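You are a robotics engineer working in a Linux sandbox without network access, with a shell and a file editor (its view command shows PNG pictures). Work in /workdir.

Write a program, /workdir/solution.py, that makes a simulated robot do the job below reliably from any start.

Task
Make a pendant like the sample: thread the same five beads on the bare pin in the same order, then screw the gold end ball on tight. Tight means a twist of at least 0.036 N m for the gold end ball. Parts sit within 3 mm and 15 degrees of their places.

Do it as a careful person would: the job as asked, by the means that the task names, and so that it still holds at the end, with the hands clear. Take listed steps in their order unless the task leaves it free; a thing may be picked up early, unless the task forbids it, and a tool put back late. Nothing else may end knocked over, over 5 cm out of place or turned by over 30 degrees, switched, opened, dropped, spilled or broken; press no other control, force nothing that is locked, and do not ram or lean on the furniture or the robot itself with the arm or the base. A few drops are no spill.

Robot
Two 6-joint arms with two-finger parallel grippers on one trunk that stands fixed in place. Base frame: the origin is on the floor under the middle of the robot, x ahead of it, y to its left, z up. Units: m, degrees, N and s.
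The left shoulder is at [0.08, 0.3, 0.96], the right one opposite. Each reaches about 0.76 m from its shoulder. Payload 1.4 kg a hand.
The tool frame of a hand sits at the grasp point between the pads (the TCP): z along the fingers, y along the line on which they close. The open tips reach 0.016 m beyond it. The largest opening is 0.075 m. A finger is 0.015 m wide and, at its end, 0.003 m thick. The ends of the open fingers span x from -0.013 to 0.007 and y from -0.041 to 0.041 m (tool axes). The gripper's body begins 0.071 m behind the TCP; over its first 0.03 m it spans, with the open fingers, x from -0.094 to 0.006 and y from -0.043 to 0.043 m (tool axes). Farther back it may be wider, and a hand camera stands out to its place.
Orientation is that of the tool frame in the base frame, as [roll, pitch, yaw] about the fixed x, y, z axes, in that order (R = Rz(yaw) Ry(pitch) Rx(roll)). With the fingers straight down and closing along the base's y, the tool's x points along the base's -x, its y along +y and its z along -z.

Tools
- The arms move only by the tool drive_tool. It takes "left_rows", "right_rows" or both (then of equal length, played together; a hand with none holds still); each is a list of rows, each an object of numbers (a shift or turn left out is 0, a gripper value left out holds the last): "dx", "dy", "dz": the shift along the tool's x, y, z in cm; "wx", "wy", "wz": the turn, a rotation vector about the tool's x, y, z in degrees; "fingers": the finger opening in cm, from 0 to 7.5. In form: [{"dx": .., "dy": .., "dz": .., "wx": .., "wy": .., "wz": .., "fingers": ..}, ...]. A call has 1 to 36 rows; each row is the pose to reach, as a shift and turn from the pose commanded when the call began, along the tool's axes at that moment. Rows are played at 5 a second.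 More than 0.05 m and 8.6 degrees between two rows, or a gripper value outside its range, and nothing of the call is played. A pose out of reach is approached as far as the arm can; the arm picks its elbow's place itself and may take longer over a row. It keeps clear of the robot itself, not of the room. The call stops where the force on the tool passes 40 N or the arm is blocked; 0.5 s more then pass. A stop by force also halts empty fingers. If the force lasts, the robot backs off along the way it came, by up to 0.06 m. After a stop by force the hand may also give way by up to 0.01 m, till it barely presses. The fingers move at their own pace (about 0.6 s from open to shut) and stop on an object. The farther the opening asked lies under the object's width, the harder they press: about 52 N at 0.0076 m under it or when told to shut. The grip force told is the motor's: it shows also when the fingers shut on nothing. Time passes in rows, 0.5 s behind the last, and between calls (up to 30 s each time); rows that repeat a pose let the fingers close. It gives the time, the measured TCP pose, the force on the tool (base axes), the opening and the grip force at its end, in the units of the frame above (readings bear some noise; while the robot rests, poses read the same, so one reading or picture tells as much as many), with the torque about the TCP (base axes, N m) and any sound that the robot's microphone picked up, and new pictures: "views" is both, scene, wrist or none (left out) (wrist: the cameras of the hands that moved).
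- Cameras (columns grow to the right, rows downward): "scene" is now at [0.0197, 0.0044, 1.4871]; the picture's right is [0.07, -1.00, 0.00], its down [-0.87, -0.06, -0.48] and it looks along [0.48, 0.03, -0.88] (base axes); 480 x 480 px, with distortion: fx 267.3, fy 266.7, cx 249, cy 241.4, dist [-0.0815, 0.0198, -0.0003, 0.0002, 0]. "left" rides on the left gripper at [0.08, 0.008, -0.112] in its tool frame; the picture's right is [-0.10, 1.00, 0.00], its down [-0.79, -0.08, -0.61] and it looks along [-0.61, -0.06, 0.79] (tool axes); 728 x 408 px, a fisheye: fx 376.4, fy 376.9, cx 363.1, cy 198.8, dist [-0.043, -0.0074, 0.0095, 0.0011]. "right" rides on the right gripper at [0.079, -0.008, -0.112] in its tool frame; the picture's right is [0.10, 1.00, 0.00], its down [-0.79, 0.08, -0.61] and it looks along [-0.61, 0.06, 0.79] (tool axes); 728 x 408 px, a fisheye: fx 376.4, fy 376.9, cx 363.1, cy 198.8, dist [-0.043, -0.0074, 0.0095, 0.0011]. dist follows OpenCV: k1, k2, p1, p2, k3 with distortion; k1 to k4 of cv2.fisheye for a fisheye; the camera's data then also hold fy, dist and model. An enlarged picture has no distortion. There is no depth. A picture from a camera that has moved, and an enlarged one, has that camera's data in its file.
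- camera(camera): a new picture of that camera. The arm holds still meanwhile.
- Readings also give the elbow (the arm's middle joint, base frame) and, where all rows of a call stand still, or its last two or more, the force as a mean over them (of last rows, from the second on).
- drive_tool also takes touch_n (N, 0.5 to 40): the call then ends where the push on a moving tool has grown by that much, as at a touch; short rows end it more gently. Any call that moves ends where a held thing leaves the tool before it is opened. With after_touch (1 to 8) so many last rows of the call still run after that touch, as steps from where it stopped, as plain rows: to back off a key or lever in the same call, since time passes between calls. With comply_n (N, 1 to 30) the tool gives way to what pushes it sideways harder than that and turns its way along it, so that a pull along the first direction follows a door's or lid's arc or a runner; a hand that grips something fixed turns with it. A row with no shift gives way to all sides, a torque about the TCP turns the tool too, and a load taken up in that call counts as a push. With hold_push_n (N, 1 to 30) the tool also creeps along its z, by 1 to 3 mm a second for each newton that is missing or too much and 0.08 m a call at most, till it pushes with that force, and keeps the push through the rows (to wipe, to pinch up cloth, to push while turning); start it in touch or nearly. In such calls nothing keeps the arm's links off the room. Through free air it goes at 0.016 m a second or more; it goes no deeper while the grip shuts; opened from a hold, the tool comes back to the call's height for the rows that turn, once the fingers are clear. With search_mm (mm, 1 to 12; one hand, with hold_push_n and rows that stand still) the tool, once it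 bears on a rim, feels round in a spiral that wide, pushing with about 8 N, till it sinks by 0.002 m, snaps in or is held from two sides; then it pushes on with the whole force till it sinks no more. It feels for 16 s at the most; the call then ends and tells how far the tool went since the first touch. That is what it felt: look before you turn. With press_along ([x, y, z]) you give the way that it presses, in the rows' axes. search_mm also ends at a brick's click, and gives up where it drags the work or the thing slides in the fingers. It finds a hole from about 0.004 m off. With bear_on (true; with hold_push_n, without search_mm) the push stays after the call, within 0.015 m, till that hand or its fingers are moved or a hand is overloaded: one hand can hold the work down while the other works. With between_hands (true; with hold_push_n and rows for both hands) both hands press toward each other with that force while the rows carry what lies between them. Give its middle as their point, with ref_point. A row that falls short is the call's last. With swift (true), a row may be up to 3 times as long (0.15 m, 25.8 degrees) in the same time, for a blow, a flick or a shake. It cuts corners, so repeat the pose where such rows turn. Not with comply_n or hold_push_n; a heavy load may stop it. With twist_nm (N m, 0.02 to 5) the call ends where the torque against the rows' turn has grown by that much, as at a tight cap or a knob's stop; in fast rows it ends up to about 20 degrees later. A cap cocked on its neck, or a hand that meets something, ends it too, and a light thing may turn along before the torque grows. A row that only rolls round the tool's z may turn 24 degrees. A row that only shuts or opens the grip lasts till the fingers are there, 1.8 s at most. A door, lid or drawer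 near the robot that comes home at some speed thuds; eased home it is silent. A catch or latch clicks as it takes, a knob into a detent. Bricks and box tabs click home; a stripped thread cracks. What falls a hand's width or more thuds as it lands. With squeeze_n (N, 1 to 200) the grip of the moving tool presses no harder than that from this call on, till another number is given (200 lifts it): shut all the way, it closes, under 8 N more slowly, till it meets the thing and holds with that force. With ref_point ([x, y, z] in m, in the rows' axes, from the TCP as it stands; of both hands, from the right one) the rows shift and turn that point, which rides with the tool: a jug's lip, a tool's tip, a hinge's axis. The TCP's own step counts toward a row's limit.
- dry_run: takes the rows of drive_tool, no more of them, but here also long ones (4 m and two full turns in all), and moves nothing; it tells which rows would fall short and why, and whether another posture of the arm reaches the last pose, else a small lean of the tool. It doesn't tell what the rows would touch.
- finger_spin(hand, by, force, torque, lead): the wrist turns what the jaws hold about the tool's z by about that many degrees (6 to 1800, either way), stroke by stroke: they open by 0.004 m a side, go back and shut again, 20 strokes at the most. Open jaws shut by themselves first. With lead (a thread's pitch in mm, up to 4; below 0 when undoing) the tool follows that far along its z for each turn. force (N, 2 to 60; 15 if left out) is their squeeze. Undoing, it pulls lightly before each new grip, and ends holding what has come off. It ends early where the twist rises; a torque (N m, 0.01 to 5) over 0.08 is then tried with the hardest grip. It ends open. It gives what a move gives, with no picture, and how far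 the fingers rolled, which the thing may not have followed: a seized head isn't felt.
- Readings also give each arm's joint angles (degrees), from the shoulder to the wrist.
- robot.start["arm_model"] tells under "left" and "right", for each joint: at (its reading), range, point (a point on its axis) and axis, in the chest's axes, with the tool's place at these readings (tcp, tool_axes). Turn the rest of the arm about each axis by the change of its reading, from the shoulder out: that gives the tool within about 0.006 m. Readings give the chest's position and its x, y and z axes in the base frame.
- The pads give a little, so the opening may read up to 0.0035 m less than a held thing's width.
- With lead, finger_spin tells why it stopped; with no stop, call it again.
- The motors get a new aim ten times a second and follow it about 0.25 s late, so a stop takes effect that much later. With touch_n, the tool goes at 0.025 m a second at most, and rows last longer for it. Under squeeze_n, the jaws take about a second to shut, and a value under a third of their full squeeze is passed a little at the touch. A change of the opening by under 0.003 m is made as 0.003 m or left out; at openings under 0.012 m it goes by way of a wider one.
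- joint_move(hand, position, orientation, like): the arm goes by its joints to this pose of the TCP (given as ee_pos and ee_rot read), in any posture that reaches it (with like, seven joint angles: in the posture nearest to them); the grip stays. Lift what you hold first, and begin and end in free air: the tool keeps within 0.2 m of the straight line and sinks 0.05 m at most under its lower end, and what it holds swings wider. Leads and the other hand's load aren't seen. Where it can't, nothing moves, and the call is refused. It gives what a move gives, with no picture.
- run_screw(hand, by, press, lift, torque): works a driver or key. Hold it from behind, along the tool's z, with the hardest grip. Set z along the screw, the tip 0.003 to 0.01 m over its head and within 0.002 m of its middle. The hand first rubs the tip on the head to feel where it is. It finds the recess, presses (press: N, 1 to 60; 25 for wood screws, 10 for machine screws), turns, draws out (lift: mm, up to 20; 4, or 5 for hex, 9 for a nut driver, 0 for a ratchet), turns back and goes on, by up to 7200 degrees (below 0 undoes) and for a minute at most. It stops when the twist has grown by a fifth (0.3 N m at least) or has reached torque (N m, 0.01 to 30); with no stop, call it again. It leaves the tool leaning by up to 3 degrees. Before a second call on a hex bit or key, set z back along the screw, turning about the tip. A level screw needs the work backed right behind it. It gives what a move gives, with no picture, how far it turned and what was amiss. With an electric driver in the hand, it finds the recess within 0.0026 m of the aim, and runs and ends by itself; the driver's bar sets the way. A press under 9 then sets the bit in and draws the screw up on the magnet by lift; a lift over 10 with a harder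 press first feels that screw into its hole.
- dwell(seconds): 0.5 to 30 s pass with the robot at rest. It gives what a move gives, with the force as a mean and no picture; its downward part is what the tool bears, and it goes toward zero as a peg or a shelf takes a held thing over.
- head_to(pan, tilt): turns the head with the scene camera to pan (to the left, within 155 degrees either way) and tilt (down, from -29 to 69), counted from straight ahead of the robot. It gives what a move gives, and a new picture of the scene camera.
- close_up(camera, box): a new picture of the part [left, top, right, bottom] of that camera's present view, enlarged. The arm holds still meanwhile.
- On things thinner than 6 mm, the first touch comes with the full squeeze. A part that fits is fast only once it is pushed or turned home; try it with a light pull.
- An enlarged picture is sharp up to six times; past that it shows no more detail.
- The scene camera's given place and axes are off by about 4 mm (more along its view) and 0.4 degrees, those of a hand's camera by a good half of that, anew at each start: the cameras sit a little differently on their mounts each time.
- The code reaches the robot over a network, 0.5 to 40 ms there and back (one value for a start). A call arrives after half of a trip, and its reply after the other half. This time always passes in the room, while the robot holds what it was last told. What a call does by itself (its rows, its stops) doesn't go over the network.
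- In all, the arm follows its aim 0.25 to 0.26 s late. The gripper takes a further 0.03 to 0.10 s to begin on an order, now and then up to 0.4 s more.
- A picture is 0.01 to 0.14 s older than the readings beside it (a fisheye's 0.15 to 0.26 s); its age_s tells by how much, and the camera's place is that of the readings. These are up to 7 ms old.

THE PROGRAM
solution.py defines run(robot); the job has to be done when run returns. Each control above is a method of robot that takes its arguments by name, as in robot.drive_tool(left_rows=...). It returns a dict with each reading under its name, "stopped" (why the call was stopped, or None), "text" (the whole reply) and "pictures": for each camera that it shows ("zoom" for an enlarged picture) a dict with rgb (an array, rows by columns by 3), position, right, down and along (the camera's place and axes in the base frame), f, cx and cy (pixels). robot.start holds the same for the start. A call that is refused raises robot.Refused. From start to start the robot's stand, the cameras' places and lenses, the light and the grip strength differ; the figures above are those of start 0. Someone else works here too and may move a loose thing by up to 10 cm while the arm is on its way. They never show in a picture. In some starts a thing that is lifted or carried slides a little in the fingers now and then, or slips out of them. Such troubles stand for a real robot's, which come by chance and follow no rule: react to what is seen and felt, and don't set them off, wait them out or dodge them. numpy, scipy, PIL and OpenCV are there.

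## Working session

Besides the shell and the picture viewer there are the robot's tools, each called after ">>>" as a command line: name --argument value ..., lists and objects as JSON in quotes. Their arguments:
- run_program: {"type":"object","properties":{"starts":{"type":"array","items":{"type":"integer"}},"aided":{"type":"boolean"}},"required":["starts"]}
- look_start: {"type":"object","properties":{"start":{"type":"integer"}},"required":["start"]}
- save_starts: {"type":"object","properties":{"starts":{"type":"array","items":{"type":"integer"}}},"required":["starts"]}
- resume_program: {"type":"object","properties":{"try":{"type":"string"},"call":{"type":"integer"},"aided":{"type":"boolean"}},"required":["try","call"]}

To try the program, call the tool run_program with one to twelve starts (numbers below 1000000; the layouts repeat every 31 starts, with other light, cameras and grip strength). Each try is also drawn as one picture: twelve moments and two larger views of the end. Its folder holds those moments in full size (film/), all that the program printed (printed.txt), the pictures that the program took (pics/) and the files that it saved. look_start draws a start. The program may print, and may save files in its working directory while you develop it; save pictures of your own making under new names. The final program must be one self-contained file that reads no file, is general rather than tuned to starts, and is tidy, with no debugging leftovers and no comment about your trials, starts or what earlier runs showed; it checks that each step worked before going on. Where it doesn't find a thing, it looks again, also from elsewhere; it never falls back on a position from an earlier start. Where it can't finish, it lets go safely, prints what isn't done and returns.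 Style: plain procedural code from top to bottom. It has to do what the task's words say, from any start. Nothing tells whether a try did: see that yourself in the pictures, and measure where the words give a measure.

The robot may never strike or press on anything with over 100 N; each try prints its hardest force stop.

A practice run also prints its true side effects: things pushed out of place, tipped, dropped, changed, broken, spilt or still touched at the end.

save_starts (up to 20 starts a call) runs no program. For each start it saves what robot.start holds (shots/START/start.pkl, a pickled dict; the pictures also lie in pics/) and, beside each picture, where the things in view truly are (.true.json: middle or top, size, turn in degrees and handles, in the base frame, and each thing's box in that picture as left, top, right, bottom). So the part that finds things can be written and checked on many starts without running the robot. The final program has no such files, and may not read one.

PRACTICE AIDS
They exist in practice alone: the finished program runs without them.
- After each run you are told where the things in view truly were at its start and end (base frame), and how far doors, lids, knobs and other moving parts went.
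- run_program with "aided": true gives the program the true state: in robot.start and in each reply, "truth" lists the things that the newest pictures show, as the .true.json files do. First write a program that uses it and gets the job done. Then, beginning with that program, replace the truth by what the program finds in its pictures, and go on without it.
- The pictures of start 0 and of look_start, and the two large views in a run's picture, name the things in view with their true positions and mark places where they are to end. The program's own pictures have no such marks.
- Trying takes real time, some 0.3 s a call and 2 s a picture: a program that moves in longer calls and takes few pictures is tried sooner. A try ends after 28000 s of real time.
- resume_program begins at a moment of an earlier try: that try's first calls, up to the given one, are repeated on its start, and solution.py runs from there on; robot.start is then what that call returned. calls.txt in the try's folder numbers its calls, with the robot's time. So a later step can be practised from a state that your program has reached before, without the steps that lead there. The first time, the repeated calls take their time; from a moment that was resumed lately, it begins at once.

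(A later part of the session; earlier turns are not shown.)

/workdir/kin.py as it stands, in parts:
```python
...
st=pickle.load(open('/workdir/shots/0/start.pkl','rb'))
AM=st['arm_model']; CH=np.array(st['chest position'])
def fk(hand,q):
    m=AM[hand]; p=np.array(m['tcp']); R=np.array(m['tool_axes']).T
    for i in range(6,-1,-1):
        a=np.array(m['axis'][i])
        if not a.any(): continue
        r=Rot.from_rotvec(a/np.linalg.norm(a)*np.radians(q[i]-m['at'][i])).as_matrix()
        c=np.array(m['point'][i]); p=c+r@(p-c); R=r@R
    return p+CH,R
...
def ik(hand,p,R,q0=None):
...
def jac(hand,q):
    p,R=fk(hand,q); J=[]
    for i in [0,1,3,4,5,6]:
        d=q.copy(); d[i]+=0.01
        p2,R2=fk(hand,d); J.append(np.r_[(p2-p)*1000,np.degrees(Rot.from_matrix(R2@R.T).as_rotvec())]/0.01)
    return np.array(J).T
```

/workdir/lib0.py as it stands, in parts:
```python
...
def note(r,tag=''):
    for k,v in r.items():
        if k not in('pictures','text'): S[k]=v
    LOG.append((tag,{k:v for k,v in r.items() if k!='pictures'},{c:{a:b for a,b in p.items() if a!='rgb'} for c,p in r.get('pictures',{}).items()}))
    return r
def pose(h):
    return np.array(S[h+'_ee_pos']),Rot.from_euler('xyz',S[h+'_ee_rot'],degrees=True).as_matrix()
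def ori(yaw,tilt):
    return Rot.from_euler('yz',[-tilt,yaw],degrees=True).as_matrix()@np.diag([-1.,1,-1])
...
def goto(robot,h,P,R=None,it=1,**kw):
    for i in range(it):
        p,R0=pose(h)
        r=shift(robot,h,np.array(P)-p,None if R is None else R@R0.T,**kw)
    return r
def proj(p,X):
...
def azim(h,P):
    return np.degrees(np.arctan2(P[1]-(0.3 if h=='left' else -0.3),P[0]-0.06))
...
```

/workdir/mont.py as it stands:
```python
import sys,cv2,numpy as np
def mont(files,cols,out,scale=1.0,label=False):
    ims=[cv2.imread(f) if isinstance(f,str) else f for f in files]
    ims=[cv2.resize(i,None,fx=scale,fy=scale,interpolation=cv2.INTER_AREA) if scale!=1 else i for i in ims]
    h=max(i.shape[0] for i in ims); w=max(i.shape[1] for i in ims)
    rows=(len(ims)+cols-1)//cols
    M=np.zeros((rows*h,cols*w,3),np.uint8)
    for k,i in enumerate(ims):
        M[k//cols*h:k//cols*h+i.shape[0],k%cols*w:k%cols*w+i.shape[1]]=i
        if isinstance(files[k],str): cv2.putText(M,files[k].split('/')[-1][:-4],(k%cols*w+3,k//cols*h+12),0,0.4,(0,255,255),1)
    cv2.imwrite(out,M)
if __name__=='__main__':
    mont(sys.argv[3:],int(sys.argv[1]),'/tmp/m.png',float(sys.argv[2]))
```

```bash
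cd /workdir; cat > plot.py <<'E'
import numpy as np,cv2
COL=[(200,0,0),(0,0,220),(0,150,0),(0,140,255),(150,0,150),(0,0,0)]
def panel(series,title='',w=500,h=300,dots=True):
    im=np.full((h,w,3),255,np.uint8)
    xs=np.concatenate([s[0] for s in series]); ys=np.concatenate([s[1] for s in series])
    x0,x1,y0,y1=xs.min(),xs.max()+1e-9,ys.min(),ys.max()+1e-9
    f=lambda x,y:(int(45+(x-x0)/(x1-x0)*(w-55)),int(h-20-(y-y0)/(y1-y0)*(h-40)))
    for t in np.linspace(0,1,5):
        y=y0+t*(y1-y0); cv2.line(im,f(x0,y),f(x1,y),(225,225,225)); cv2.putText(im,f'{y:.2f}',(0,f(x0,y)[1]+4),0,0.35,(0,0,0))
        x=x0+t*(x1-x0); cv2.line(im,f(x,y0),f(x,y1),(225,225,225)); cv2.putText(im,f'{x:.1f}',(f(x,y0)[0]-12,h-5),0,0.35,(0,0,0))
    for k,s in enumerate(series):
        P=[f(a,b) for a,b in zip(s[0],s[1])]
        if len(s)<3:
            for a,b in zip(P,P[1:]): cv2.line(im,a,b,COL[k%6],1,cv2.LINE_AA)
        if dots:
            for a in P: cv2.circle(im,a,2,COL[k%6],-1)
    cv2.putText(im,title,(50,12),0,0.45,(0,0,0))
    return im
E
python3 - <<'E'
import pickle,numpy as np
from kin import *
from plot import *
from mont import mont
np.set_printoptions(linewidth=200,suppress=True,precision=2)
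L=pickle.load(open('/workdir/runs/007_start1/log.pkl','rb'))
st=[l for l in L if isinstance(l[0],tuple)]
q0=np.array(st[0][1]['right_joint angles']); J=jac('right',q0); print(q0);print(J)
c=np.cumsum([l[0][1] for l in st],0)*1000
p=(np.array([l[1]['right_ee_pos'] for l in st])-st[0][1]['right_ee_pos'])*1000
q=np.array([l[1]['right_joint angles'] for l in st])[:,[0,1,3,4,5,6]]-q0[[0,1,3,4,5,6]]
p0,R0=fk('right',q0)
qc=np.array([ik('right',p0+d/1000,R0,q0)[0] for d in c[:221]])[:,[0,1,3,4,5,6]]-q0[[0,1,3,4,5,6]]
t=np.arange(len(c))
ims=[panel([(t[:120],c[:120,k]),(t[:120],p[:120,k])],'xyz'[k]) for k in range(3)]
ims+=[panel([(t[:120],qc[:120,k]),(t[:120],q[:120,k])],f'q{k}') for k in range(6)]
dq=np.diff(qc,axis=0)
ims+=[panel([(dq[120:220,k],(q[121:221,k]-qc[121:221,k]),0)],f'rand err q{k} vs step') for k in range(6)]
mont(ims,3,'/tmp/m.png')
for l,a,b in zip(st[221:],c[221:],p[221:]):
    if l[0][0]!='up': print(l[0][0],a,b)
E
```

```text
[40.1 40.2  0.  66.1 38.9 90.  -0.3]
[[-6.11 -0.43 -3.12 -2.97  1.87 -0.5 ]
 [ 7.26 -0.36 -2.63 -2.5  -2.22  0.58]
 [ 0.   -9.14 -6.16 -1.76  0.   -0.  ]
 [-0.   -0.64 -0.64 -0.64 -0.63  0.44]
 [ 0.    0.76  0.76  0.76 -0.53  0.37]
 [ 1.    0.    0.    0.   -0.57 -0.82]]
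down [0. 0. 6.] [-2.3 -0.1  1.7]
down [0. 0. 0.] [-1.6 -0.5 -3.7]
down [0. 0. 6.] [-1.4 -0.6 10.4]
down [0. 0. 0.] [-1.7 -0.6  4.4]
down [0. 0. 6.] [-1.8 -0.4  9. ]
down [0. 0. 0.] [-1.5 -0.3  3.1]
down [0. 0. 6.] [-1.2 -0.3 10.3]
down [0. 0. 0.] [-1.8 -0.9  3.2]
down [0. 0. 6.] [-1.5 -0.1  8.6]
down [0. 0. 0.] [-2.3 -0.4  2.7]
down [0. 0. 6.] [-2.9 -0.6  7.2]
down [0. 0. 0.] [-2.9 -0.3  2.1]
down [0. 0. 6.] [-2.2 -0.5  7.6]
down [0. 0. 0.] [-2.1 -0.4  2.3]
down [0. 0. 6.] [-2.6 -0.9  4.5]
down [0. 0. 0.] [-2.3 -0.6 -0.4]
dwell [0. 0. 0.] [-2.5 -0.6 -0.4]
dwell [0. 0. 0.] [-2.5 -0.6 -0.6]
dwell [0. 0. 0.] [-2.6 -0.6 -0.7]
```

View /tmp/m.png

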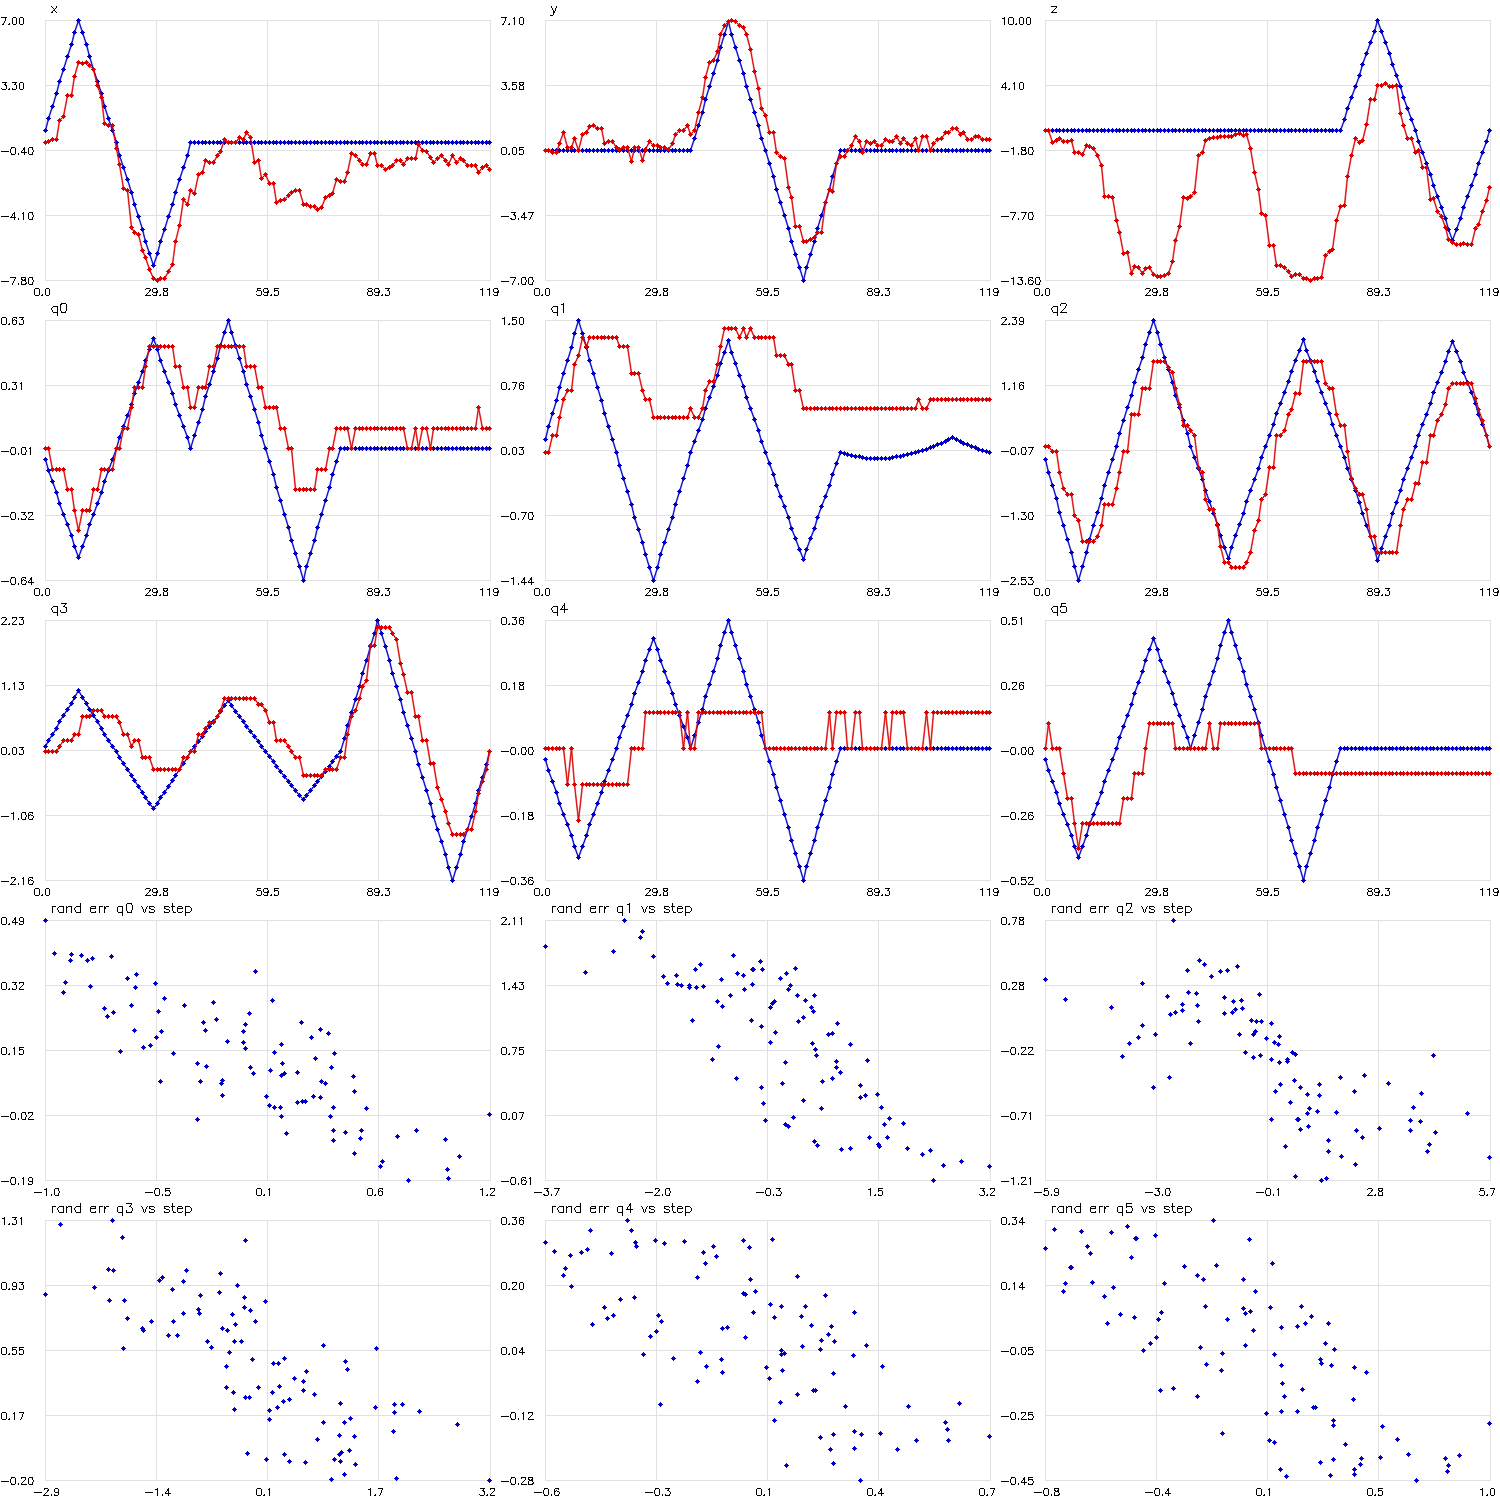

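```bash
cd /workdir; cat > vis0.py <<'E'
import numpy as np, cv2
UP=np.array([0.,0,1])
def unit(v):
    return np.asarray(v,float)/np.linalg.norm(v)
def project(pic,points):
    d=np.asarray(points,float)-pic['position']
    z=np.maximum(d@pic['along'],1e-6)
    a,b=d@pic['right']/z,d@pic['down']/z
    r2=a*a+b*b; s=1
    if pic.get('model')=='radial':
        k=pic['dist']; s=1+k[0]*r2+k[1]*r2**2
    if pic.get('model')=='fisheye':
        k=pic['dist']; r=np.sqrt(r2)+1e-9; t=np.arctan(r)
        s=t*(1+k[0]*t**2+k[1]*t**4+k[2]*t**6+k[3]*t**8)/r
    return np.stack([pic['cx']+pic['f']*a*s,pic['cy']+pic.get('fy',pic['f'])*b*s],-1)
def facing(pic,point,half,step,up=UP):
    ray=unit(point-pic['position']); ex=unit(np.cross(ray,up)); ey=np.cross(ray,ex)
    n=int(round(half/step)); g=np.arange(-n,n+1)*step
    uv=project(pic,point+g[None,:,None]*ex+g[:,None,None]*ey).astype(np.float32)
    rgb=pic['rgb'].astype(np.float32)
    shrink=step*pic['f']/np.linalg.norm(point-pic['position'])
    if shrink>1.3: rgb=cv2.GaussianBlur(rgb,(0,0),0.4*shrink)
    img=cv2.remap(rgb,uv[...,0],uv[...,1],cv2.INTER_CUBIC,borderMode=cv2.BORDER_REPLICATE)
    return img,ex,ey,n
def edge_field(img,sigma,soft):
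    g=cv2.GaussianBlur(np.log(np.maximum(img,0)+20),(0,0),sigma)
    grey=g.mean(2,keepdims=True); g=np.concatenate([grey,2.0*(g-grey)],2)
    gx=cv2.Sobel(g,cv2.CV_32F,1,0)/8; gy=cv2.Sobel(g,cv2.CV_32F,0,1)/8
    xx,yy,xy=(gx*gx).sum(2),(gy*gy).sum(2),(gx*gy).sum(2)
    norm=xx+yy+soft**2
    return (xx-yy)/norm,2*xy/norm,(xx,yy,xy)
def outline(shape,slope,count=72):
    a,c,top=shape
    t=np.linspace(-1,1,41)*np.arcsin(min(1,top/c)); r,z=a*np.cos(t),c*np.sin(t)
    ang=(np.arange(count)+0.5)*2*np.pi/count; nx,ny=np.cos(ang),np.sin(ang)
    s,k=slope,np.sqrt(1-slope**2)
    flat=np.sqrt(nx**2+(ny*s)**2)
    i=np.argmax(flat[:,None]*r+(ny*k)[:,None]*z,1)
    return np.c_[r[i]*nx/flat,r[i]*ny*s*s/flat+z[i]*k],np.c_[nx,ny]
def load(path):
    import json
    p=json.load(open(path[:-4]+'.json'))
    p={k:(np.array(v) if isinstance(v,list) else v) for k,v in p.items()}
    p['rgb']=cv2.imread(path)[:,:,::-1].copy(); return p
def pixel_ray(pic,u,v):
    return unit(pic['along']+(u-pic['cx'])/pic['f']*pic['right']+(v-pic['cy'])/pic['f']*pic['down'])
E
python3 - <<'E'
from vis0 import *
from mont import mont
D='runs/006_start1/pics/'
ims=[]
for f,(u,v),X,shape in [('008',(300,283),[0.505,0.16,0.8245],(7.5,6.3,5.5)),('015',(890-546,283),[0.43,0.115,0.8235],(6.5,5.3,4.5)),('022',(1410-1092,286),[0.43,0.205,0.8255],(8,8,6.5)),('029',(352,958-546),[0.425,-0.105,0.826],(7,7,6.7)),('036',(918-546,985-546),[0.425,-0.06,0.8235],(7,5.3,4.5))]:
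    p=load(D+f+'_zoom.png')
    ray=pixel_ray(p,u/0.75,v/0.75); d=np.linalg.norm(X-p['position'])
    P=p['position']+ray*d
    print(f,d,(P-X)*1000,ray[2])
    img,ex,ey,n=facing(p,P,0.011,0.00005)
    o=np.clip(img,0,255).astype(np.uint8)[:,:,::-1].copy()
    pts,nr=outline(shape,-ray[2])
    for q in pts: cv2.circle(o,tuple(np.round(n+q*20).astype(int)),1,(0,255,255),-1)
    c,s,_=edge_field(img,2,0.004)
    e=(np.hypot(c,s)*255).astype(np.uint8)
    ims.append(np.vstack([o,cv2.cvtColor(e,cv2.COLOR_GRAY2BGR)]))
mont(ims,5,'/tmp/m.png',0.8)
E
```

```text
008 0.1536321255467098 [ 0.37646485  1.9671033  -0.47904684] -0.581773157941869
015 0.15470517121285898 [ 2.31615595  4.64339937 -0.31270442] -0.5941152690385241
022 0.16570965572349725 [1.23514931 3.21449329 0.07052984] -0.878219615681546
029 0.15397895960162872 [0.71458238 8.37460061 7.54918887] -0.5419624300849791
036 0.15506621166456605 [-0.24798817 10.39599031  9.16431234] -0.532260940488036
```

View /tmp/m.png

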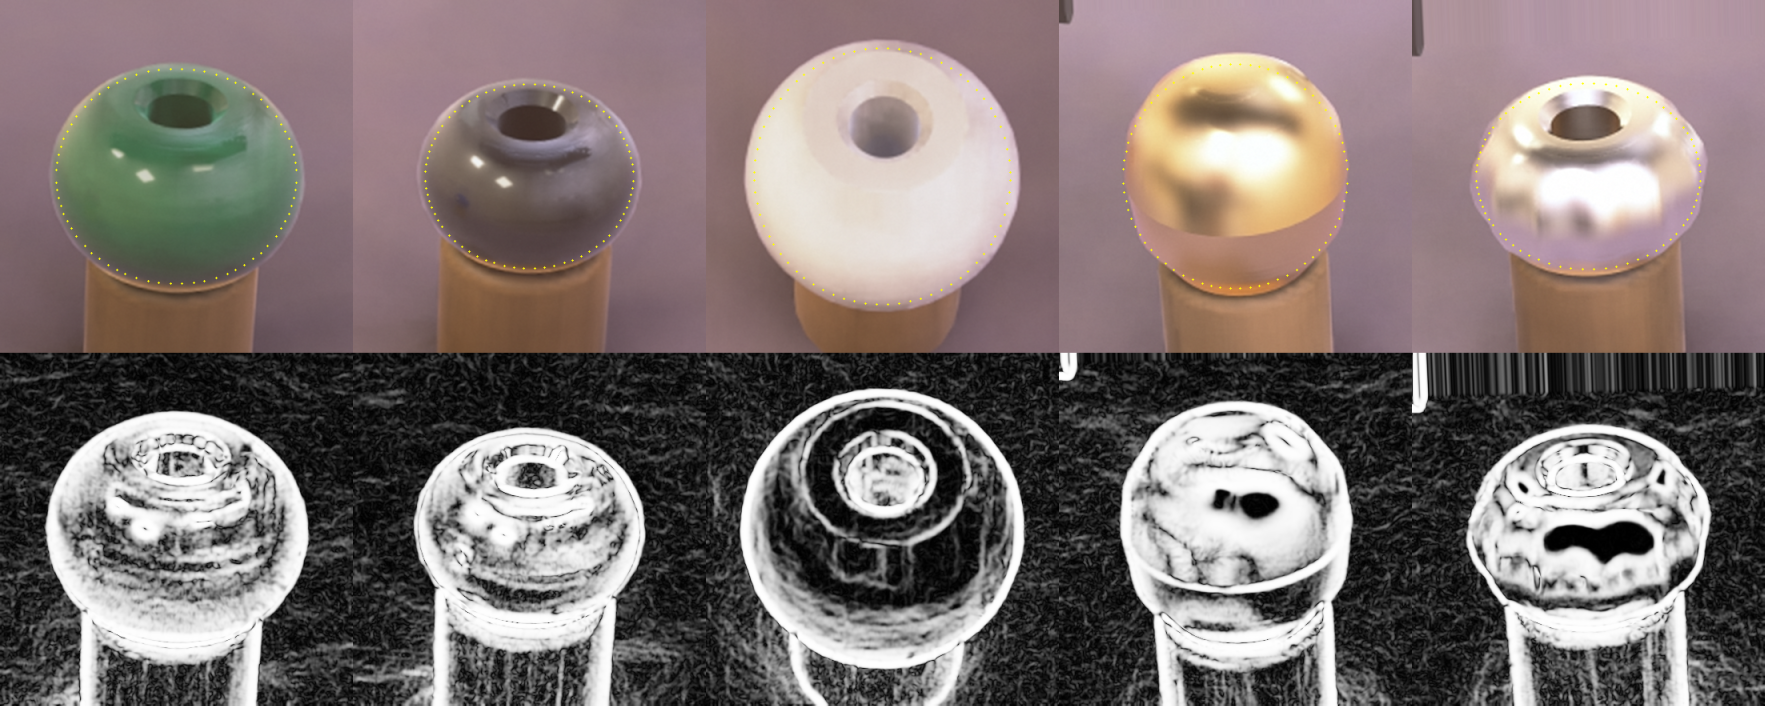

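```bash
cd /workdir; cat >> vis0.py <<'E'
def edge_maps(img,sigma,soft,bins=24):
    g=cv2.GaussianBlur(np.log(np.maximum(img,0)+30),(0,0),sigma)
    grey=g.mean(2,keepdims=True); g=np.concatenate([grey,1.5*(g-grey)],2)
    gx=cv2.Sobel(g,cv2.CV_32F,1,0)*sigma/8; gy=cv2.Sobel(g,cv2.CV_32F,0,1)*sigma/8
    xx,yy,xy=(gx*gx).sum(2),(gy*gy).sum(2),(gx*gy).sum(2)
    level=cv2.GaussianBlur(xx+yy,(0,0),3*sigma)
    size=np.sqrt(xx+yy)+1e-6
    strength=size/(soft+np.sqrt(level)+0.5*size)
    c2,s2=(xx-yy)/size**2,2*xy/size**2
    return [strength*np.maximum(c2*np.cos(a)+s2*np.sin(a),0)**3 for a in np.arange(bins)*2*np.pi/bins]
def match(pic,point,pts,normals,search,scales,step,up=UP,weights=None,dbg=None):
    reach=np.abs(pts).max()*max(scales)
    img,ex,ey,n=facing(pic,point,search+reach+4*step,step,up)
    pixel=np.linalg.norm(point-pic['position'])/pic['f']
    maps=edge_maps(img,max(1.0,0.9*pixel/step),0.006)
    which=np.round(np.arctan2(normals[:,1],normals[:,0])/np.pi*len(maps)).astype(int)%len(maps)
    m=int(round(search/step)); score=np.zeros((len(scales),2*m+1,2*m+1),np.float32)
    w=np.ones(len(pts)) if weights is None else weights
    for k,s in enumerate(scales):
        for q,b,wi in zip(pts*s/step+n,which,w):
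            score[k]+=wi*cv2.getRectSubPix(maps[b],(2*m+1,2*m+1),(float(q[0]),float(q[1])))
    score/=w.sum()
    k,i,j=np.unravel_index(score.argmax(),score.shape)
    d=np.linalg.norm(point-pic['position'])
    seen=point+(j-m)*step*ex+(i-m)*step*ey
    if dbg is not None:
        o=np.clip(img,0,255).astype(np.uint8)[:,:,::-1].copy()
        for q in pts*scales[k]/step+n+[j-m,i-m]: cv2.circle(o,tuple(np.round(q).astype(int)),0 if step>1e-4 else 1,(0,255,255),-1)
        cv2.putText(o,f'{score.max():.2f}',(2,14),0,0.5,(0,255,0)); dbg.append(o)
    return pic['position']+unit(seen-pic['position'])*d/scales[k],float(score.max())
def find_round(pic,point,shape,search,depth=0.12,up=UP,dbg=None,fine=0.00005):
    for srch,dep,step,ns in [(search,depth,0.00025,9),(0.0007,0.03,fine,21)]:
        pts,nr=outline(shape,-unit(point-pic['position'])@up)
        point,score=match(pic,point,pts*0.001,nr,srch,1+np.linspace(-dep,dep,ns if depth else 1)*(depth>0),step,up,dbg=dbg if step<=fine else None)
    return point,score
SHAPES={'green':(7.8,6.5,5.5),'pink':(7.8,6.5,5.5),'blue':(7.8,6.5,5.5),'black':(6.8,5.4,4.5),'red':(6.8,5.4,4.5),'white':(8.3,8.2,6.5),'fluted':(7.2,5.4,4.5),'gold':(7,7.2,6.7)}
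E
cat > e4.py <<'E'
OFF={'black':(-45,65,823.5),'blue':(-45,110,824.5),'fluted':(-50,-110,823.5),'gold':(-50,-155,826),'green':(30,110,824.5),'pink':(30,155,824.5),'red':(-50,-65,823.5),'white':(-45,155,825.5)}
def run(robot):
    note(robot.start)
    T={t['name']:np.array(t['centre']) for t in robot.start['truth']}
    pin=T['sample pendant']-[0.05,-0.135,0]; pin[2]=0
    B={k:pin+np.array(v)*0.001 for k,v in OFF.items()}
    for h in('left','right'):
        goto(robot,h,pose(h)[0]+[0,0,0.08])
    out=[]
    for h in('left','right'):
        sg=1 if h=='left' else -1
        home=pose(h)
        for d,dy,tilt in [((-0.03,0.12*sg,0.94),0,30),((0,0.11*sg,0.94),0,10),((0,0,0.94),0,35),((0,0,0.94),35,35),((0,0,0.94),-35,35),((0,0,0.97),0,25),((-0.08,0.12*sg,0.98),-30*sg,20),((-0.08,0.0,0.95),0,15),((-0.045,0.11*sg,0.87),0,25)]:
            P=pin+d
            goto(robot,h,P,ori(azim(h,P)+dy,tilt),fingers=0.03)
            p=note(robot.camera(camera=h))['pictures'][h]
            zs={}
            for k,X in B.items():
                u,v=proj(p,X)
                if 40<u<690 and 15<v<215:
                    w=60
                    u=np.clip(u,w,728-w); v=np.clip(v,w,408-w)
                    zs[k]=robot.close_up(camera=h,box=[int(u-w),int(v-w),int(u+w),int(v+w)])['pictures']['zoom']
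            out.append((h,dict(S),p,zs,B))
        goto(robot,h,pose(h)[0]+[0,0,0.1])
        goto(robot,h,*home)
    for o in out:
        for p in [o[2]]+list(o[3].values()): p['rgb']=cv2.imencode('.png',p['rgb'])[1]
    pickle.dump(out,open('cal.pkl','wb'))
E
cat lib0.py e4.py > solution.py
```

```text
(no output)
```

>>> run_program --starts '[1,5]' --aided true

```text
start 1: the program ran to its end; ended at 51 s after 119 calls; force stops 0; side effects: none; picture: runs/008_start1/film.png
truly, at the start (base frame, m): green glass bead middle [0.505, 0.16, 0.824], turned -90.0 degrees; fluted silver bead middle [0.425, -0.06, 0.823], turned -90.0 degrees; white pearl bead middle [0.43, 0.205, 0.825], turned -90.0 degrees; pink glass bead middle [0.505, 0.205, 0.824], turned -90.0 degrees; black glass bead middle [0.43, 0.115, 0.823], turned -90.0 degrees; gold end ball middle [0.425, -0.105, 0.826], turned -90.0 degrees; blue glass bead middle [0.43, 0.16, 0.824], turned -90.0 degrees; packing drawer middle [0.553, 0.3, 0.699], slid to 0.0 (shut 0.0, open 0.28); sample pendant middle [0.525, -0.085, 0.861], turned -90.0 degrees; bare pendant pin middle [0.475, 0.05, 0.857], turned -90.0 degrees; bead board middle [0.475, 0.05, 0.816], turned -90.0 degrees; red glass bead middle [0.425, -0.015, 0.823], turned -90.0 degrees; terminal enter key middle [0.651, -0.124, 0.827], slid to -0.0 (shut 0.0, open 0.002); terminal zero key middle [0.651, -0.1, 0.827], slid to -0.0 (shut 0.0, open 0.002); terminal nine key middle [0.672, -0.124, 0.827], slid to -0.0 (shut 0.0, open 0.002); terminal clear key middle [0.651, -0.076, 0.827], slid to -0.0 (shut 0.0, open 0.002)
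truly, at the end (base frame, m): green glass bead middle [0.505, 0.16, 0.824], turned -90.0 degrees; fluted silver bead middle [0.425, -0.06, 0.823], turned -90.0 degrees; white pearl bead middle [0.43, 0.205, 0.825], turned -90.0 degrees; pink glass bead middle [0.505, 0.205, 0.824], turned -90.0 degrees; black glass bead middle [0.43, 0.115, 0.823], turned -90.0 degrees; gold end ball middle [0.425, -0.105, 0.826], turned -90.0 degrees; blue glass bead middle [0.43, 0.16, 0.824], turned -90.0 degrees; sample pendant middle [0.525, -0.085, 0.861], turned -90.0 degrees; bare pendant pin middle [0.475, 0.05, 0.857], turned -90.0 degrees; bead board middle [0.475, 0.05, 0.816], turned -90.0 degrees; packing drawer middle [0.553, 0.3, 0.699], slid to 0.0 (shut 0.0, open 0.28); red glass bead middle [0.425, -0.015, 0.823], turned -90.0 degrees; terminal clear key middle [0.651, -0.076, 0.827], slid to -0.0 (shut 0.0, open 0.002); guarantee card middle [0.7, 0.098, 0.8], turned -90.0 degrees; card terminal middle [0.725, -0.1, 0.813], turned -90.0 degrees; pink gift card middle [0.68, 0.015, 0.8], turned -2.0 degrees
truly, parts that move: packing drawer slides from 0 (shut) to 280 (open) mm: 0 at the start, 0 to 0 on the way, 0 at the end; terminal enter key slides from 0 (shut) to 2 (open) mm: -0 at the start, -0 to -0 on the way, -0 at the end; terminal zero key slides from 0 (shut) to 2 (open) mm: -0 at the start, -0 to -0 on the way, -0 at the end; terminal nine key slides from 0 (shut) to 2 (open) mm: -0 at the start, -0 to -0 on the way, -0 at the end; terminal clear key slides from 0 (shut) to 2 (open) mm: -0 at the start, -0 to -0 on the way, -0 at the end; pink ring box lid turns from 0 (shut) to 100 (open) degrees: -0 at the start, -0 to -0 on the way, -0 at the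 end; terminal seven key slides from 0 (shut) to 2 (open) mm: -0 at the start, -0 to -0 on the way, -0 at the end; terminal eight key slides from 0 (shut) to 2 (open) mm: -0 at the start, -0 to -0 on the way, -0 at the end

start 5: the program ran to its end; ended at 52 s after 117 calls; force stops 0; side effects: none; picture: runs/008_start5/film.png
truly, at the start (base frame, m): green glass bead middle [0.455, 0.06, 0.824], turned -90.0 degrees; fluted silver bead middle [0.375, -0.16, 0.823], turned -90.0 degrees; white pearl bead middle [0.38, 0.105, 0.825], turned -90.0 degrees; pink glass bead middle [0.455, 0.105, 0.824], turned -90.0 degrees; black glass bead middle [0.38, 0.015, 0.823], turned -90.0 degrees; gold end ball middle [0.375, -0.205, 0.826], turned -90.0 degrees; sample pendant middle [0.475, -0.185, 0.861], turned -90.0 degrees; red glass bead middle [0.375, -0.115, 0.823], turned -90.0 degrees; terminal enter key middle [0.601, -0.224, 0.827], slid to -0.0 (shut 0.0, open 0.002); terminal zero key middle [0.601, -0.2, 0.827], slid to -0.0 (shut 0.0, open 0.002); packing drawer middle [0.503, 0.2, 0.699], slid to 0.0 (shut 0.0, open 0.28); terminal nine key middle [0.622, -0.224, 0.827], slid to -0.0 (shut 0.0, open 0.002); terminal clear key middle [0.601, -0.176, 0.827], slid to -0.0 (shut 0.0, open 0.002); blue glass bead middle [0.38, 0.06, 0.824], turned -90.0 degrees; terminal eight key middle [0.622, -0.2, 0.827], slid to -0.0 (shut 0.0, open 0.002); bare pendant pin middle [0.425, -0.05, 0.857], turned -90.0 degrees
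truly, at the end (base frame, m): green glass bead middle [0.455, 0.06, 0.824], turned -90.0 degrees; fluted silver bead middle [0.375, -0.16, 0.823], turned -90.0 degrees; white pearl bead middle [0.38, 0.105, 0.825], turned -90.0 degrees; pink glass bead middle [0.455, 0.105, 0.824], turned -90.0 degrees; black glass bead middle [0.38, 0.015, 0.823], turned -90.0 degrees; gold end ball middle [0.375, -0.205, 0.826], turned -90.0 degrees; sample pendant middle [0.475, -0.185, 0.861], turned -90.0 degrees; red glass bead middle [0.375, -0.115, 0.823], turned -90.0 degrees; blue glass bead middle [0.38, 0.06, 0.824], turned -90.0 degrees; bare pendant pin middle [0.425, -0.05, 0.857], turned -90.0 degrees; bead board middle [0.425, -0.05, 0.816], turned -90.0 degrees; packing drawer middle [0.503, 0.2, 0.699], slid to 0.0 (shut 0.0, open 0.28); card terminal middle [0.675, -0.2, 0.813], turned -90.0 degrees; pink gift card middle [0.63, -0.085, 0.8], turned -2.0 degrees; frosted rose bangle middle [0.737, 0.418, 0.817], turned -87.0 degrees; grey bangle plinth middle [0.75, 0.397, 0.808], turned -88.0 degrees
truly, parts that move: terminal enter key slides from 0 (shut) to 2 (open) mm: -0 at the start, -0 to -0 on the way, -0 at the end; terminal zero key slides from 0 (shut) to 2 (open) mm: -0 at the start, -0 to -0 on the way, -0 at the end; packing drawer slides from 0 (shut) to 280 (open) mm: 0 at the start, 0 to 0 on the way, 0 at the end; terminal nine key slides from 0 (shut) to 2 (open) mm: -0 at the start, -0 to -0 on the way, -0 at the end; terminal clear key slides from 0 (shut) to 2 (open) mm: -0 at the start, -0 to -0 on the way, -0 at the end; terminal eight key slides from 0 (shut) to 2 (open) mm: -0 at the start, -0 to -0 on the way, -0 at the end; terminal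 seven key slides from 0 (shut) to 2 (open) mm: -0 at the start, -0 to -0 on the way, -0 at the end; terminal six key slides from 0 (shut) to 2 (open) mm: -0 at the start, -0 to -0 on the way, -0 at the end
```

```bash
cd /workdir; cat > cal1.py <<'E'
import pickle,sys
from vis0 import *
from mont import mont
from scipy.optimize import least_squares
from scipy.spatial.transform import Rotation as Rot
np.set_printoptions(linewidth=200,suppress=True,precision=2)
res=[];dbg=[];ratio={}
for s in (1,5):
    out=pickle.load(open(f'runs/008_start{s}/cal.pkl','rb'))
    for h,S,p,zs,B in out:
        obs={}
        for k,z in zs.items():
            z['rgb']=cv2.imdecode(z['rgb'],1)
            P,sc=find_round(z,B[k],SHAPES[k],0.022,dbg=dbg)
            if sc>0.3: obs[k]=P
            else: dbg.pop()
        C=np.mean([z['position'] for z in zs.values()],0)
        if len(obs)<3: continue
        def f(x):
            R=Rot.from_rotvec(x[:3]).as_matrix()
            return np.concatenate([(R@unit(obs[k]-C)-unit(B[k]-C-x[3:]))*200 for k in obs]+[[0.05*1000*(np.linalg.norm(obs[k]-C)-np.linalg.norm(B[k]-C-x[3:])) for k in obs]])
        r=least_squares(f,np.zeros(6),loss='soft_l1',f_scale=0.2)
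        R=Rot.from_rotvec(r.x[:3]).as_matrix()
        tcp=np.array(S[h+'_ee_pos'])
        dt=C+r.x[3:]+R@(tcp-C)-tcp
        rr={k:np.linalg.norm(B[k]-C-r.x[3:])/np.linalg.norm(obs[k]-C) for k in obs}
        if len(obs)>=4 and np.abs(r.fun).max()<0.5:
            for k in rr: ratio.setdefault(k,[]).append(rr[k])
        print(s,h[0],len(obs),np.array(S[h+'_joint angles']).round(),'rot',np.degrees(r.x[:3]),'tcp',dt*1000,'res',np.abs(r.fun).max().round(2))
        res.append((s,h,S,r.x,dt,len(obs),np.abs(r.fun).max()))
for k,v in ratio.items(): print(k,np.round(v,3).tolist(),np.median(v).round(4))
pickle.dump(res,open('calres.pkl','wb'))
mont([cv2.resize(d,(150,150),interpolation=cv2.INTER_AREA) for d in dbg],12,'/tmp/m.png')
E
time python3 cal1.py
```

```text
Traceback (most recent call last):
  File "/workdir/cal1.py", line 14, in <module>
    P,sc=find_round(z,B[k],SHAPES[k],0.022,dbg=dbg)
         ~~~~~~~~~~^^^^^^^^^^^^^^^^^^^^^^^^^^^^^^^^
  File "/workdir/vis0.py", line 80, in find_round
    point,score=match(pic,point,pts*0.001,nr,srch,1+np.linspace(-dep,dep,ns if depth else 1)*(depth>0),step,up,dbg=dbg if step<=fine else None)
                ~~~~~^^^^^^^^^^^^^^^^^^^^^^^^^^^^^^^^^^^^^^^^^^^^^^^^^^^^^^^^^^^^^^^^^^^^^^^^^^^^^^^^^^^^^^^^^^^^^^^^^^^^^^^^^^^^^^^^^^^^^^^^^^
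  File "/workdir/vis0.py", line 67, in match
    score[k]+=wi*cv2.getRectSubPix(maps[b],(2*m+1,2*m+1),(float(q[0]),float(q[1])))
                 ~~~~~~~~~~~~~~~~~^^^^^^^^^^^^^^^^^^^^^^^^^^^^^^^^^^^^^^^^^^^^^^^^^
cv2.error: OpenCV(4.12.0) /io/opencv/modules/imgproc/src/samplers.cpp:420: error: (-210:Unsupported format or combination of formats) Unsupported combination of input and output formats in function 'getRectSubPix'


real	0m0.629s
user	0m0.640s
sys	0m0.111s
```

View /tmp/m.png

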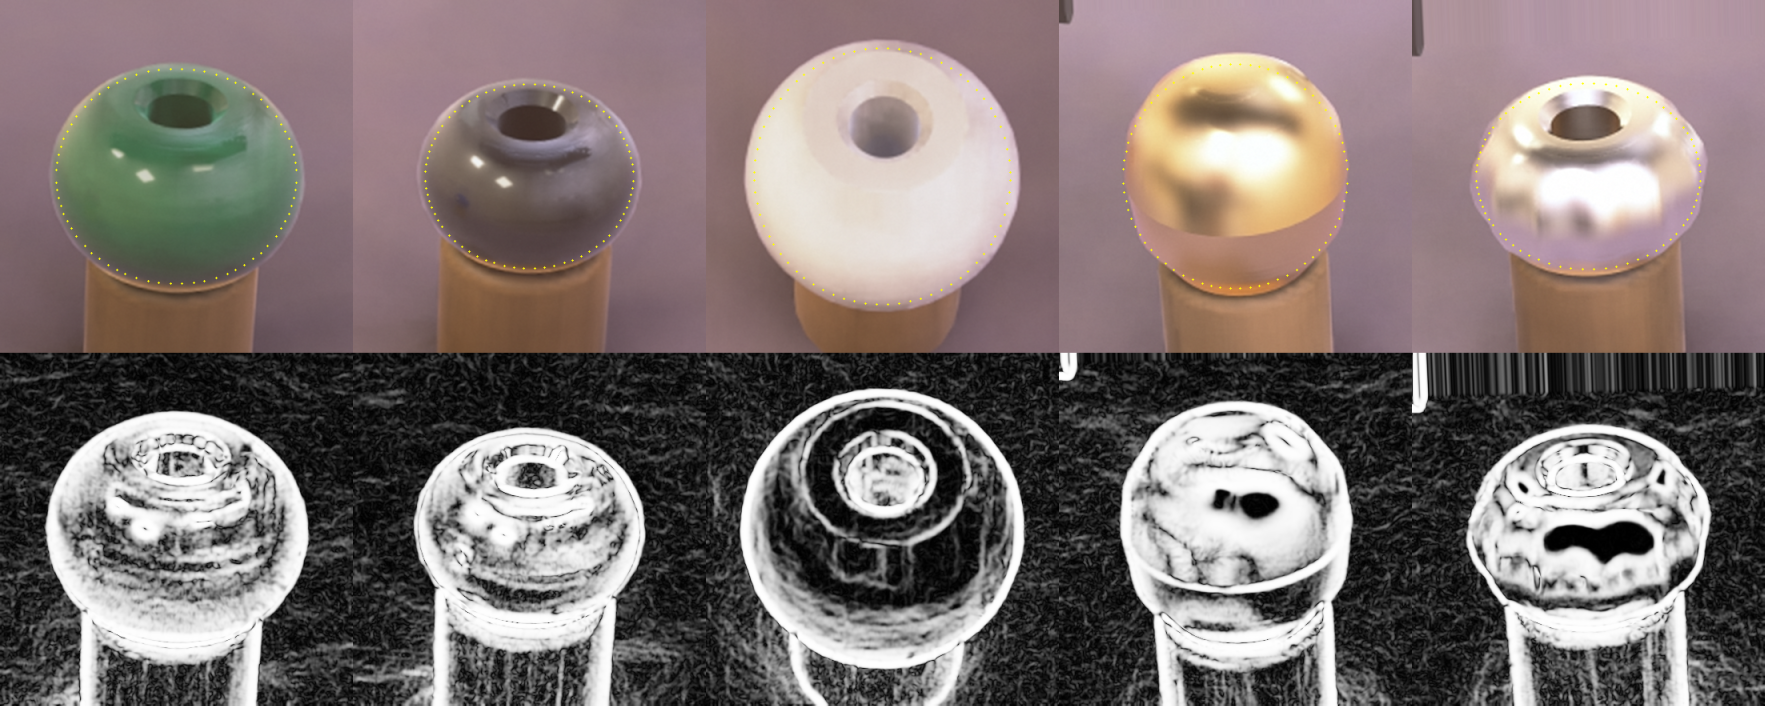

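```bash
cd /workdir; sed -i 's/    return \[strength\*np.maximum(c2\*np.cos(a)+s2\*np.sin(a),0)\*\*3 for/    return [(strength*np.maximum(c2*np.cos(a)+s2*np.sin(a),0)**3).astype(np.float32) for/' vis0.py; time python3 cal1.py
```

```text
1 l 5 [ 18.  13.   0. 102.  36.  90.   0.] rot [-3.25 -0.2   1.96] tcp [-0.97 -0.41 -0.64] res 0.66
1 l 6 [19. 38.  0. 61. 70. 90. -0.] rot [-2.03  2.89  3.03] tcp [ 8.1  -1.98 -3.7 ] res 1.17
1 l 3 [ 27.  29.   0.  80.  42.  69. -33.] rot [ -4.4  -34.02   2.48] tcp [-77.87  -3.83  -2.28] res 0.34
1 l 7 [ 21.  12.   0.  92.  59.  80. -29.] rot [-2.38  0.39  2.41] tcp [-2.   -2.75 -2.04] res 0.78
1 l 5 [37. 27.  0. 76. 62. 90. -0.] rot [-2.74 -1.57  2.89] tcp [-7.97 -0.76 -4.62] res 0.67
1 l 6 [ 21.  20.   0. 109.  27.  90.   0.] rot [-2.24  0.28  2.54] tcp [-2.13 -3.27  0.5 ] res 0.8
1 r 5 [31. 20.  0. 90. 39. 90.  0.] rot [17.79 17.3   5.42] tcp [ 44.91 -26.8  -81.6 ] res 6.12
1 r 5 [30. 56.  0. 29. 83. 90. -0.] rot [ 2.31  6.35 -2.97] tcp [ -1.63 -13.28 -21.29] res 9.8
1 r 5 [40. 42.  0. 64. 42. 90.  0.] rot [20.5  17.6   2.95] tcp [ 22.43 -26.26 -63.07] res 9.83
1 r 5 [ 36.  44.   0.  54.  52.  69. -33.] rot [18.68 14.44 -1.45] tcp [ 13.1  -35.63 -52.43] res 7.96
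1 r 3 [41. 60.  0. 17. 77. 92.  3.] rot [ 6.53  9.77 -0.06] tcp [  6.32   2.53 -18.36] res 2.32
1 r 4 [ 33.  24.   0.  76.  63.  80. -30.] rot [10.53 32.08 -1.22] tcp [ 68.18 -43.59 -17.6 ] res 9.06
1 r 4 [46. 46.  0. 45. 73. 90. -1.] rot [ 4.65 -6.32 11.86] tcp [  7.53 -24.71 -31.81] res 13.84
1 r 3 [33. 29.  0. 95. 32. 90.  0.] rot [ 0.05  8.5  -2.67] tcp [  0.64 -10.23  -8.38] res 0.23
5 l 6 [ 34.  12.   0. 101.  37.  90.   0.] rot [-0.7  -1.99  0.56] tcp [-1.34 -2.76  5.05] res 0.3
5 l 6 [34. 38.  0. 61. 70. 90. -0.] rot [ 0.27 -0.45  0.24] tcp [ 3.12 -6.47  3.51] res 0.53
5 l 3 [43. 32.  0. 79. 36. 90. -0.] rot [-1.18  8.61  0.26] tcp [ 16.78  -5.2  -11.71] res 0.15
5 l 3 [ 40.  34.   0.  72.  45.  69. -33.] rot [ -0.89 -30.96   1.44] tcp [-66.76  -4.23   7.14] res 0.25
5 l 3 [ 38.  14.   0.  89.  60.  80. -29.] rot [1.18 1.12 0.13] tcp [ 7.66 -9.07  8.36] res 1.14
5 l 4 [51. 35.  0. 64. 65. 89. -1.] rot [ 1.75 17.88 -1.57] tcp [49.79 -5.23 14.48] res 16.1
5 l 5 [ 37.  21.   0. 107.  28.  90.   0.] rot [-0.19 -1.86  0.43] tcp [-1.41 -4.07  4.57] res 0.15
5 r 5 [ 20.   3.   0. 112.  35.  90.   0.] rot [5.63 4.46 1.14] tcp [  7.89 -13.95 -26.4 ] res 7.54
5 r 6 [21. 26.  0. 80. 63. 90. -0.] rot [ 0.9  -0.37  1.25] tcp [ 0.59 -3.6  -6.31] res 9.77
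5 r 4 [34. 18.  0. 98. 30. 90.  0.] rot [ 0.91 -0.99  1.55] tcp [ 1.39 -5.58 -8.41] res 13.01
5 r 5 [ 30.  19.   0.  94.  38.  69. -34.] rot [-1.   -0.43  1.32] tcp [ 2.71  0.04 -2.55] res 0.16
5 r 4 [35. 24.  0. 78. 53. 91.  1.] rot [-1.33  0.07  1.55] tcp [ 1.61 -0.72 -1.26] res 0.31
5 r 6 [ 23.   3.   0. 102.  59.  80. -30.] rot [-0.17 -0.28  1.37] tcp [ 2.18 -2.17 -2.32] res 0.38
5 r 5 [42. 18.  0. 89. 57. 89.  0.] rot [-0.31  0.07  1.6 ] tcp [ 3.32 -5.14 -2.27] res 0.24
5 r 4 [ 24.  11.   0. 120.  25.  91.   0.] rot [-9.22 -0.67 -6.45] tcp [-6.97  3.64  4.73] res 2.0
black [1.0, 0.999, 1.008, 1.009, 0.999] 0.9999
fluted [1.017, 0.98] 0.9987
gold [1.008] 1.0079
green [1.007, 1.011, 1.007, 1.009, 1.008, 1.008] 1.0081
pink [1.017, 1.014, 1.008, 1.012, 1.01] 1.0124
red [0.996, 0.995] 0.9956
blue [1.014, 1.011, 1.018, 1.01, 1.012] 1.012
white [1.013, 0.999, 1.006, 1.005, 1.005] 1.0051
numpy/_core/fromnumeric.py:3860: RuntimeWarning: Mean of empty slice.
  return _methods._mean(a, axis=axis, dtype=dtype,
numpy/_core/_methods.py:144: RuntimeWarning: invalid value encountered in scalar divide
  ret = ret.dtype.type(ret / rcount)

real	0m26.196s
user	0m25.629s
sys	0m0.947s
```

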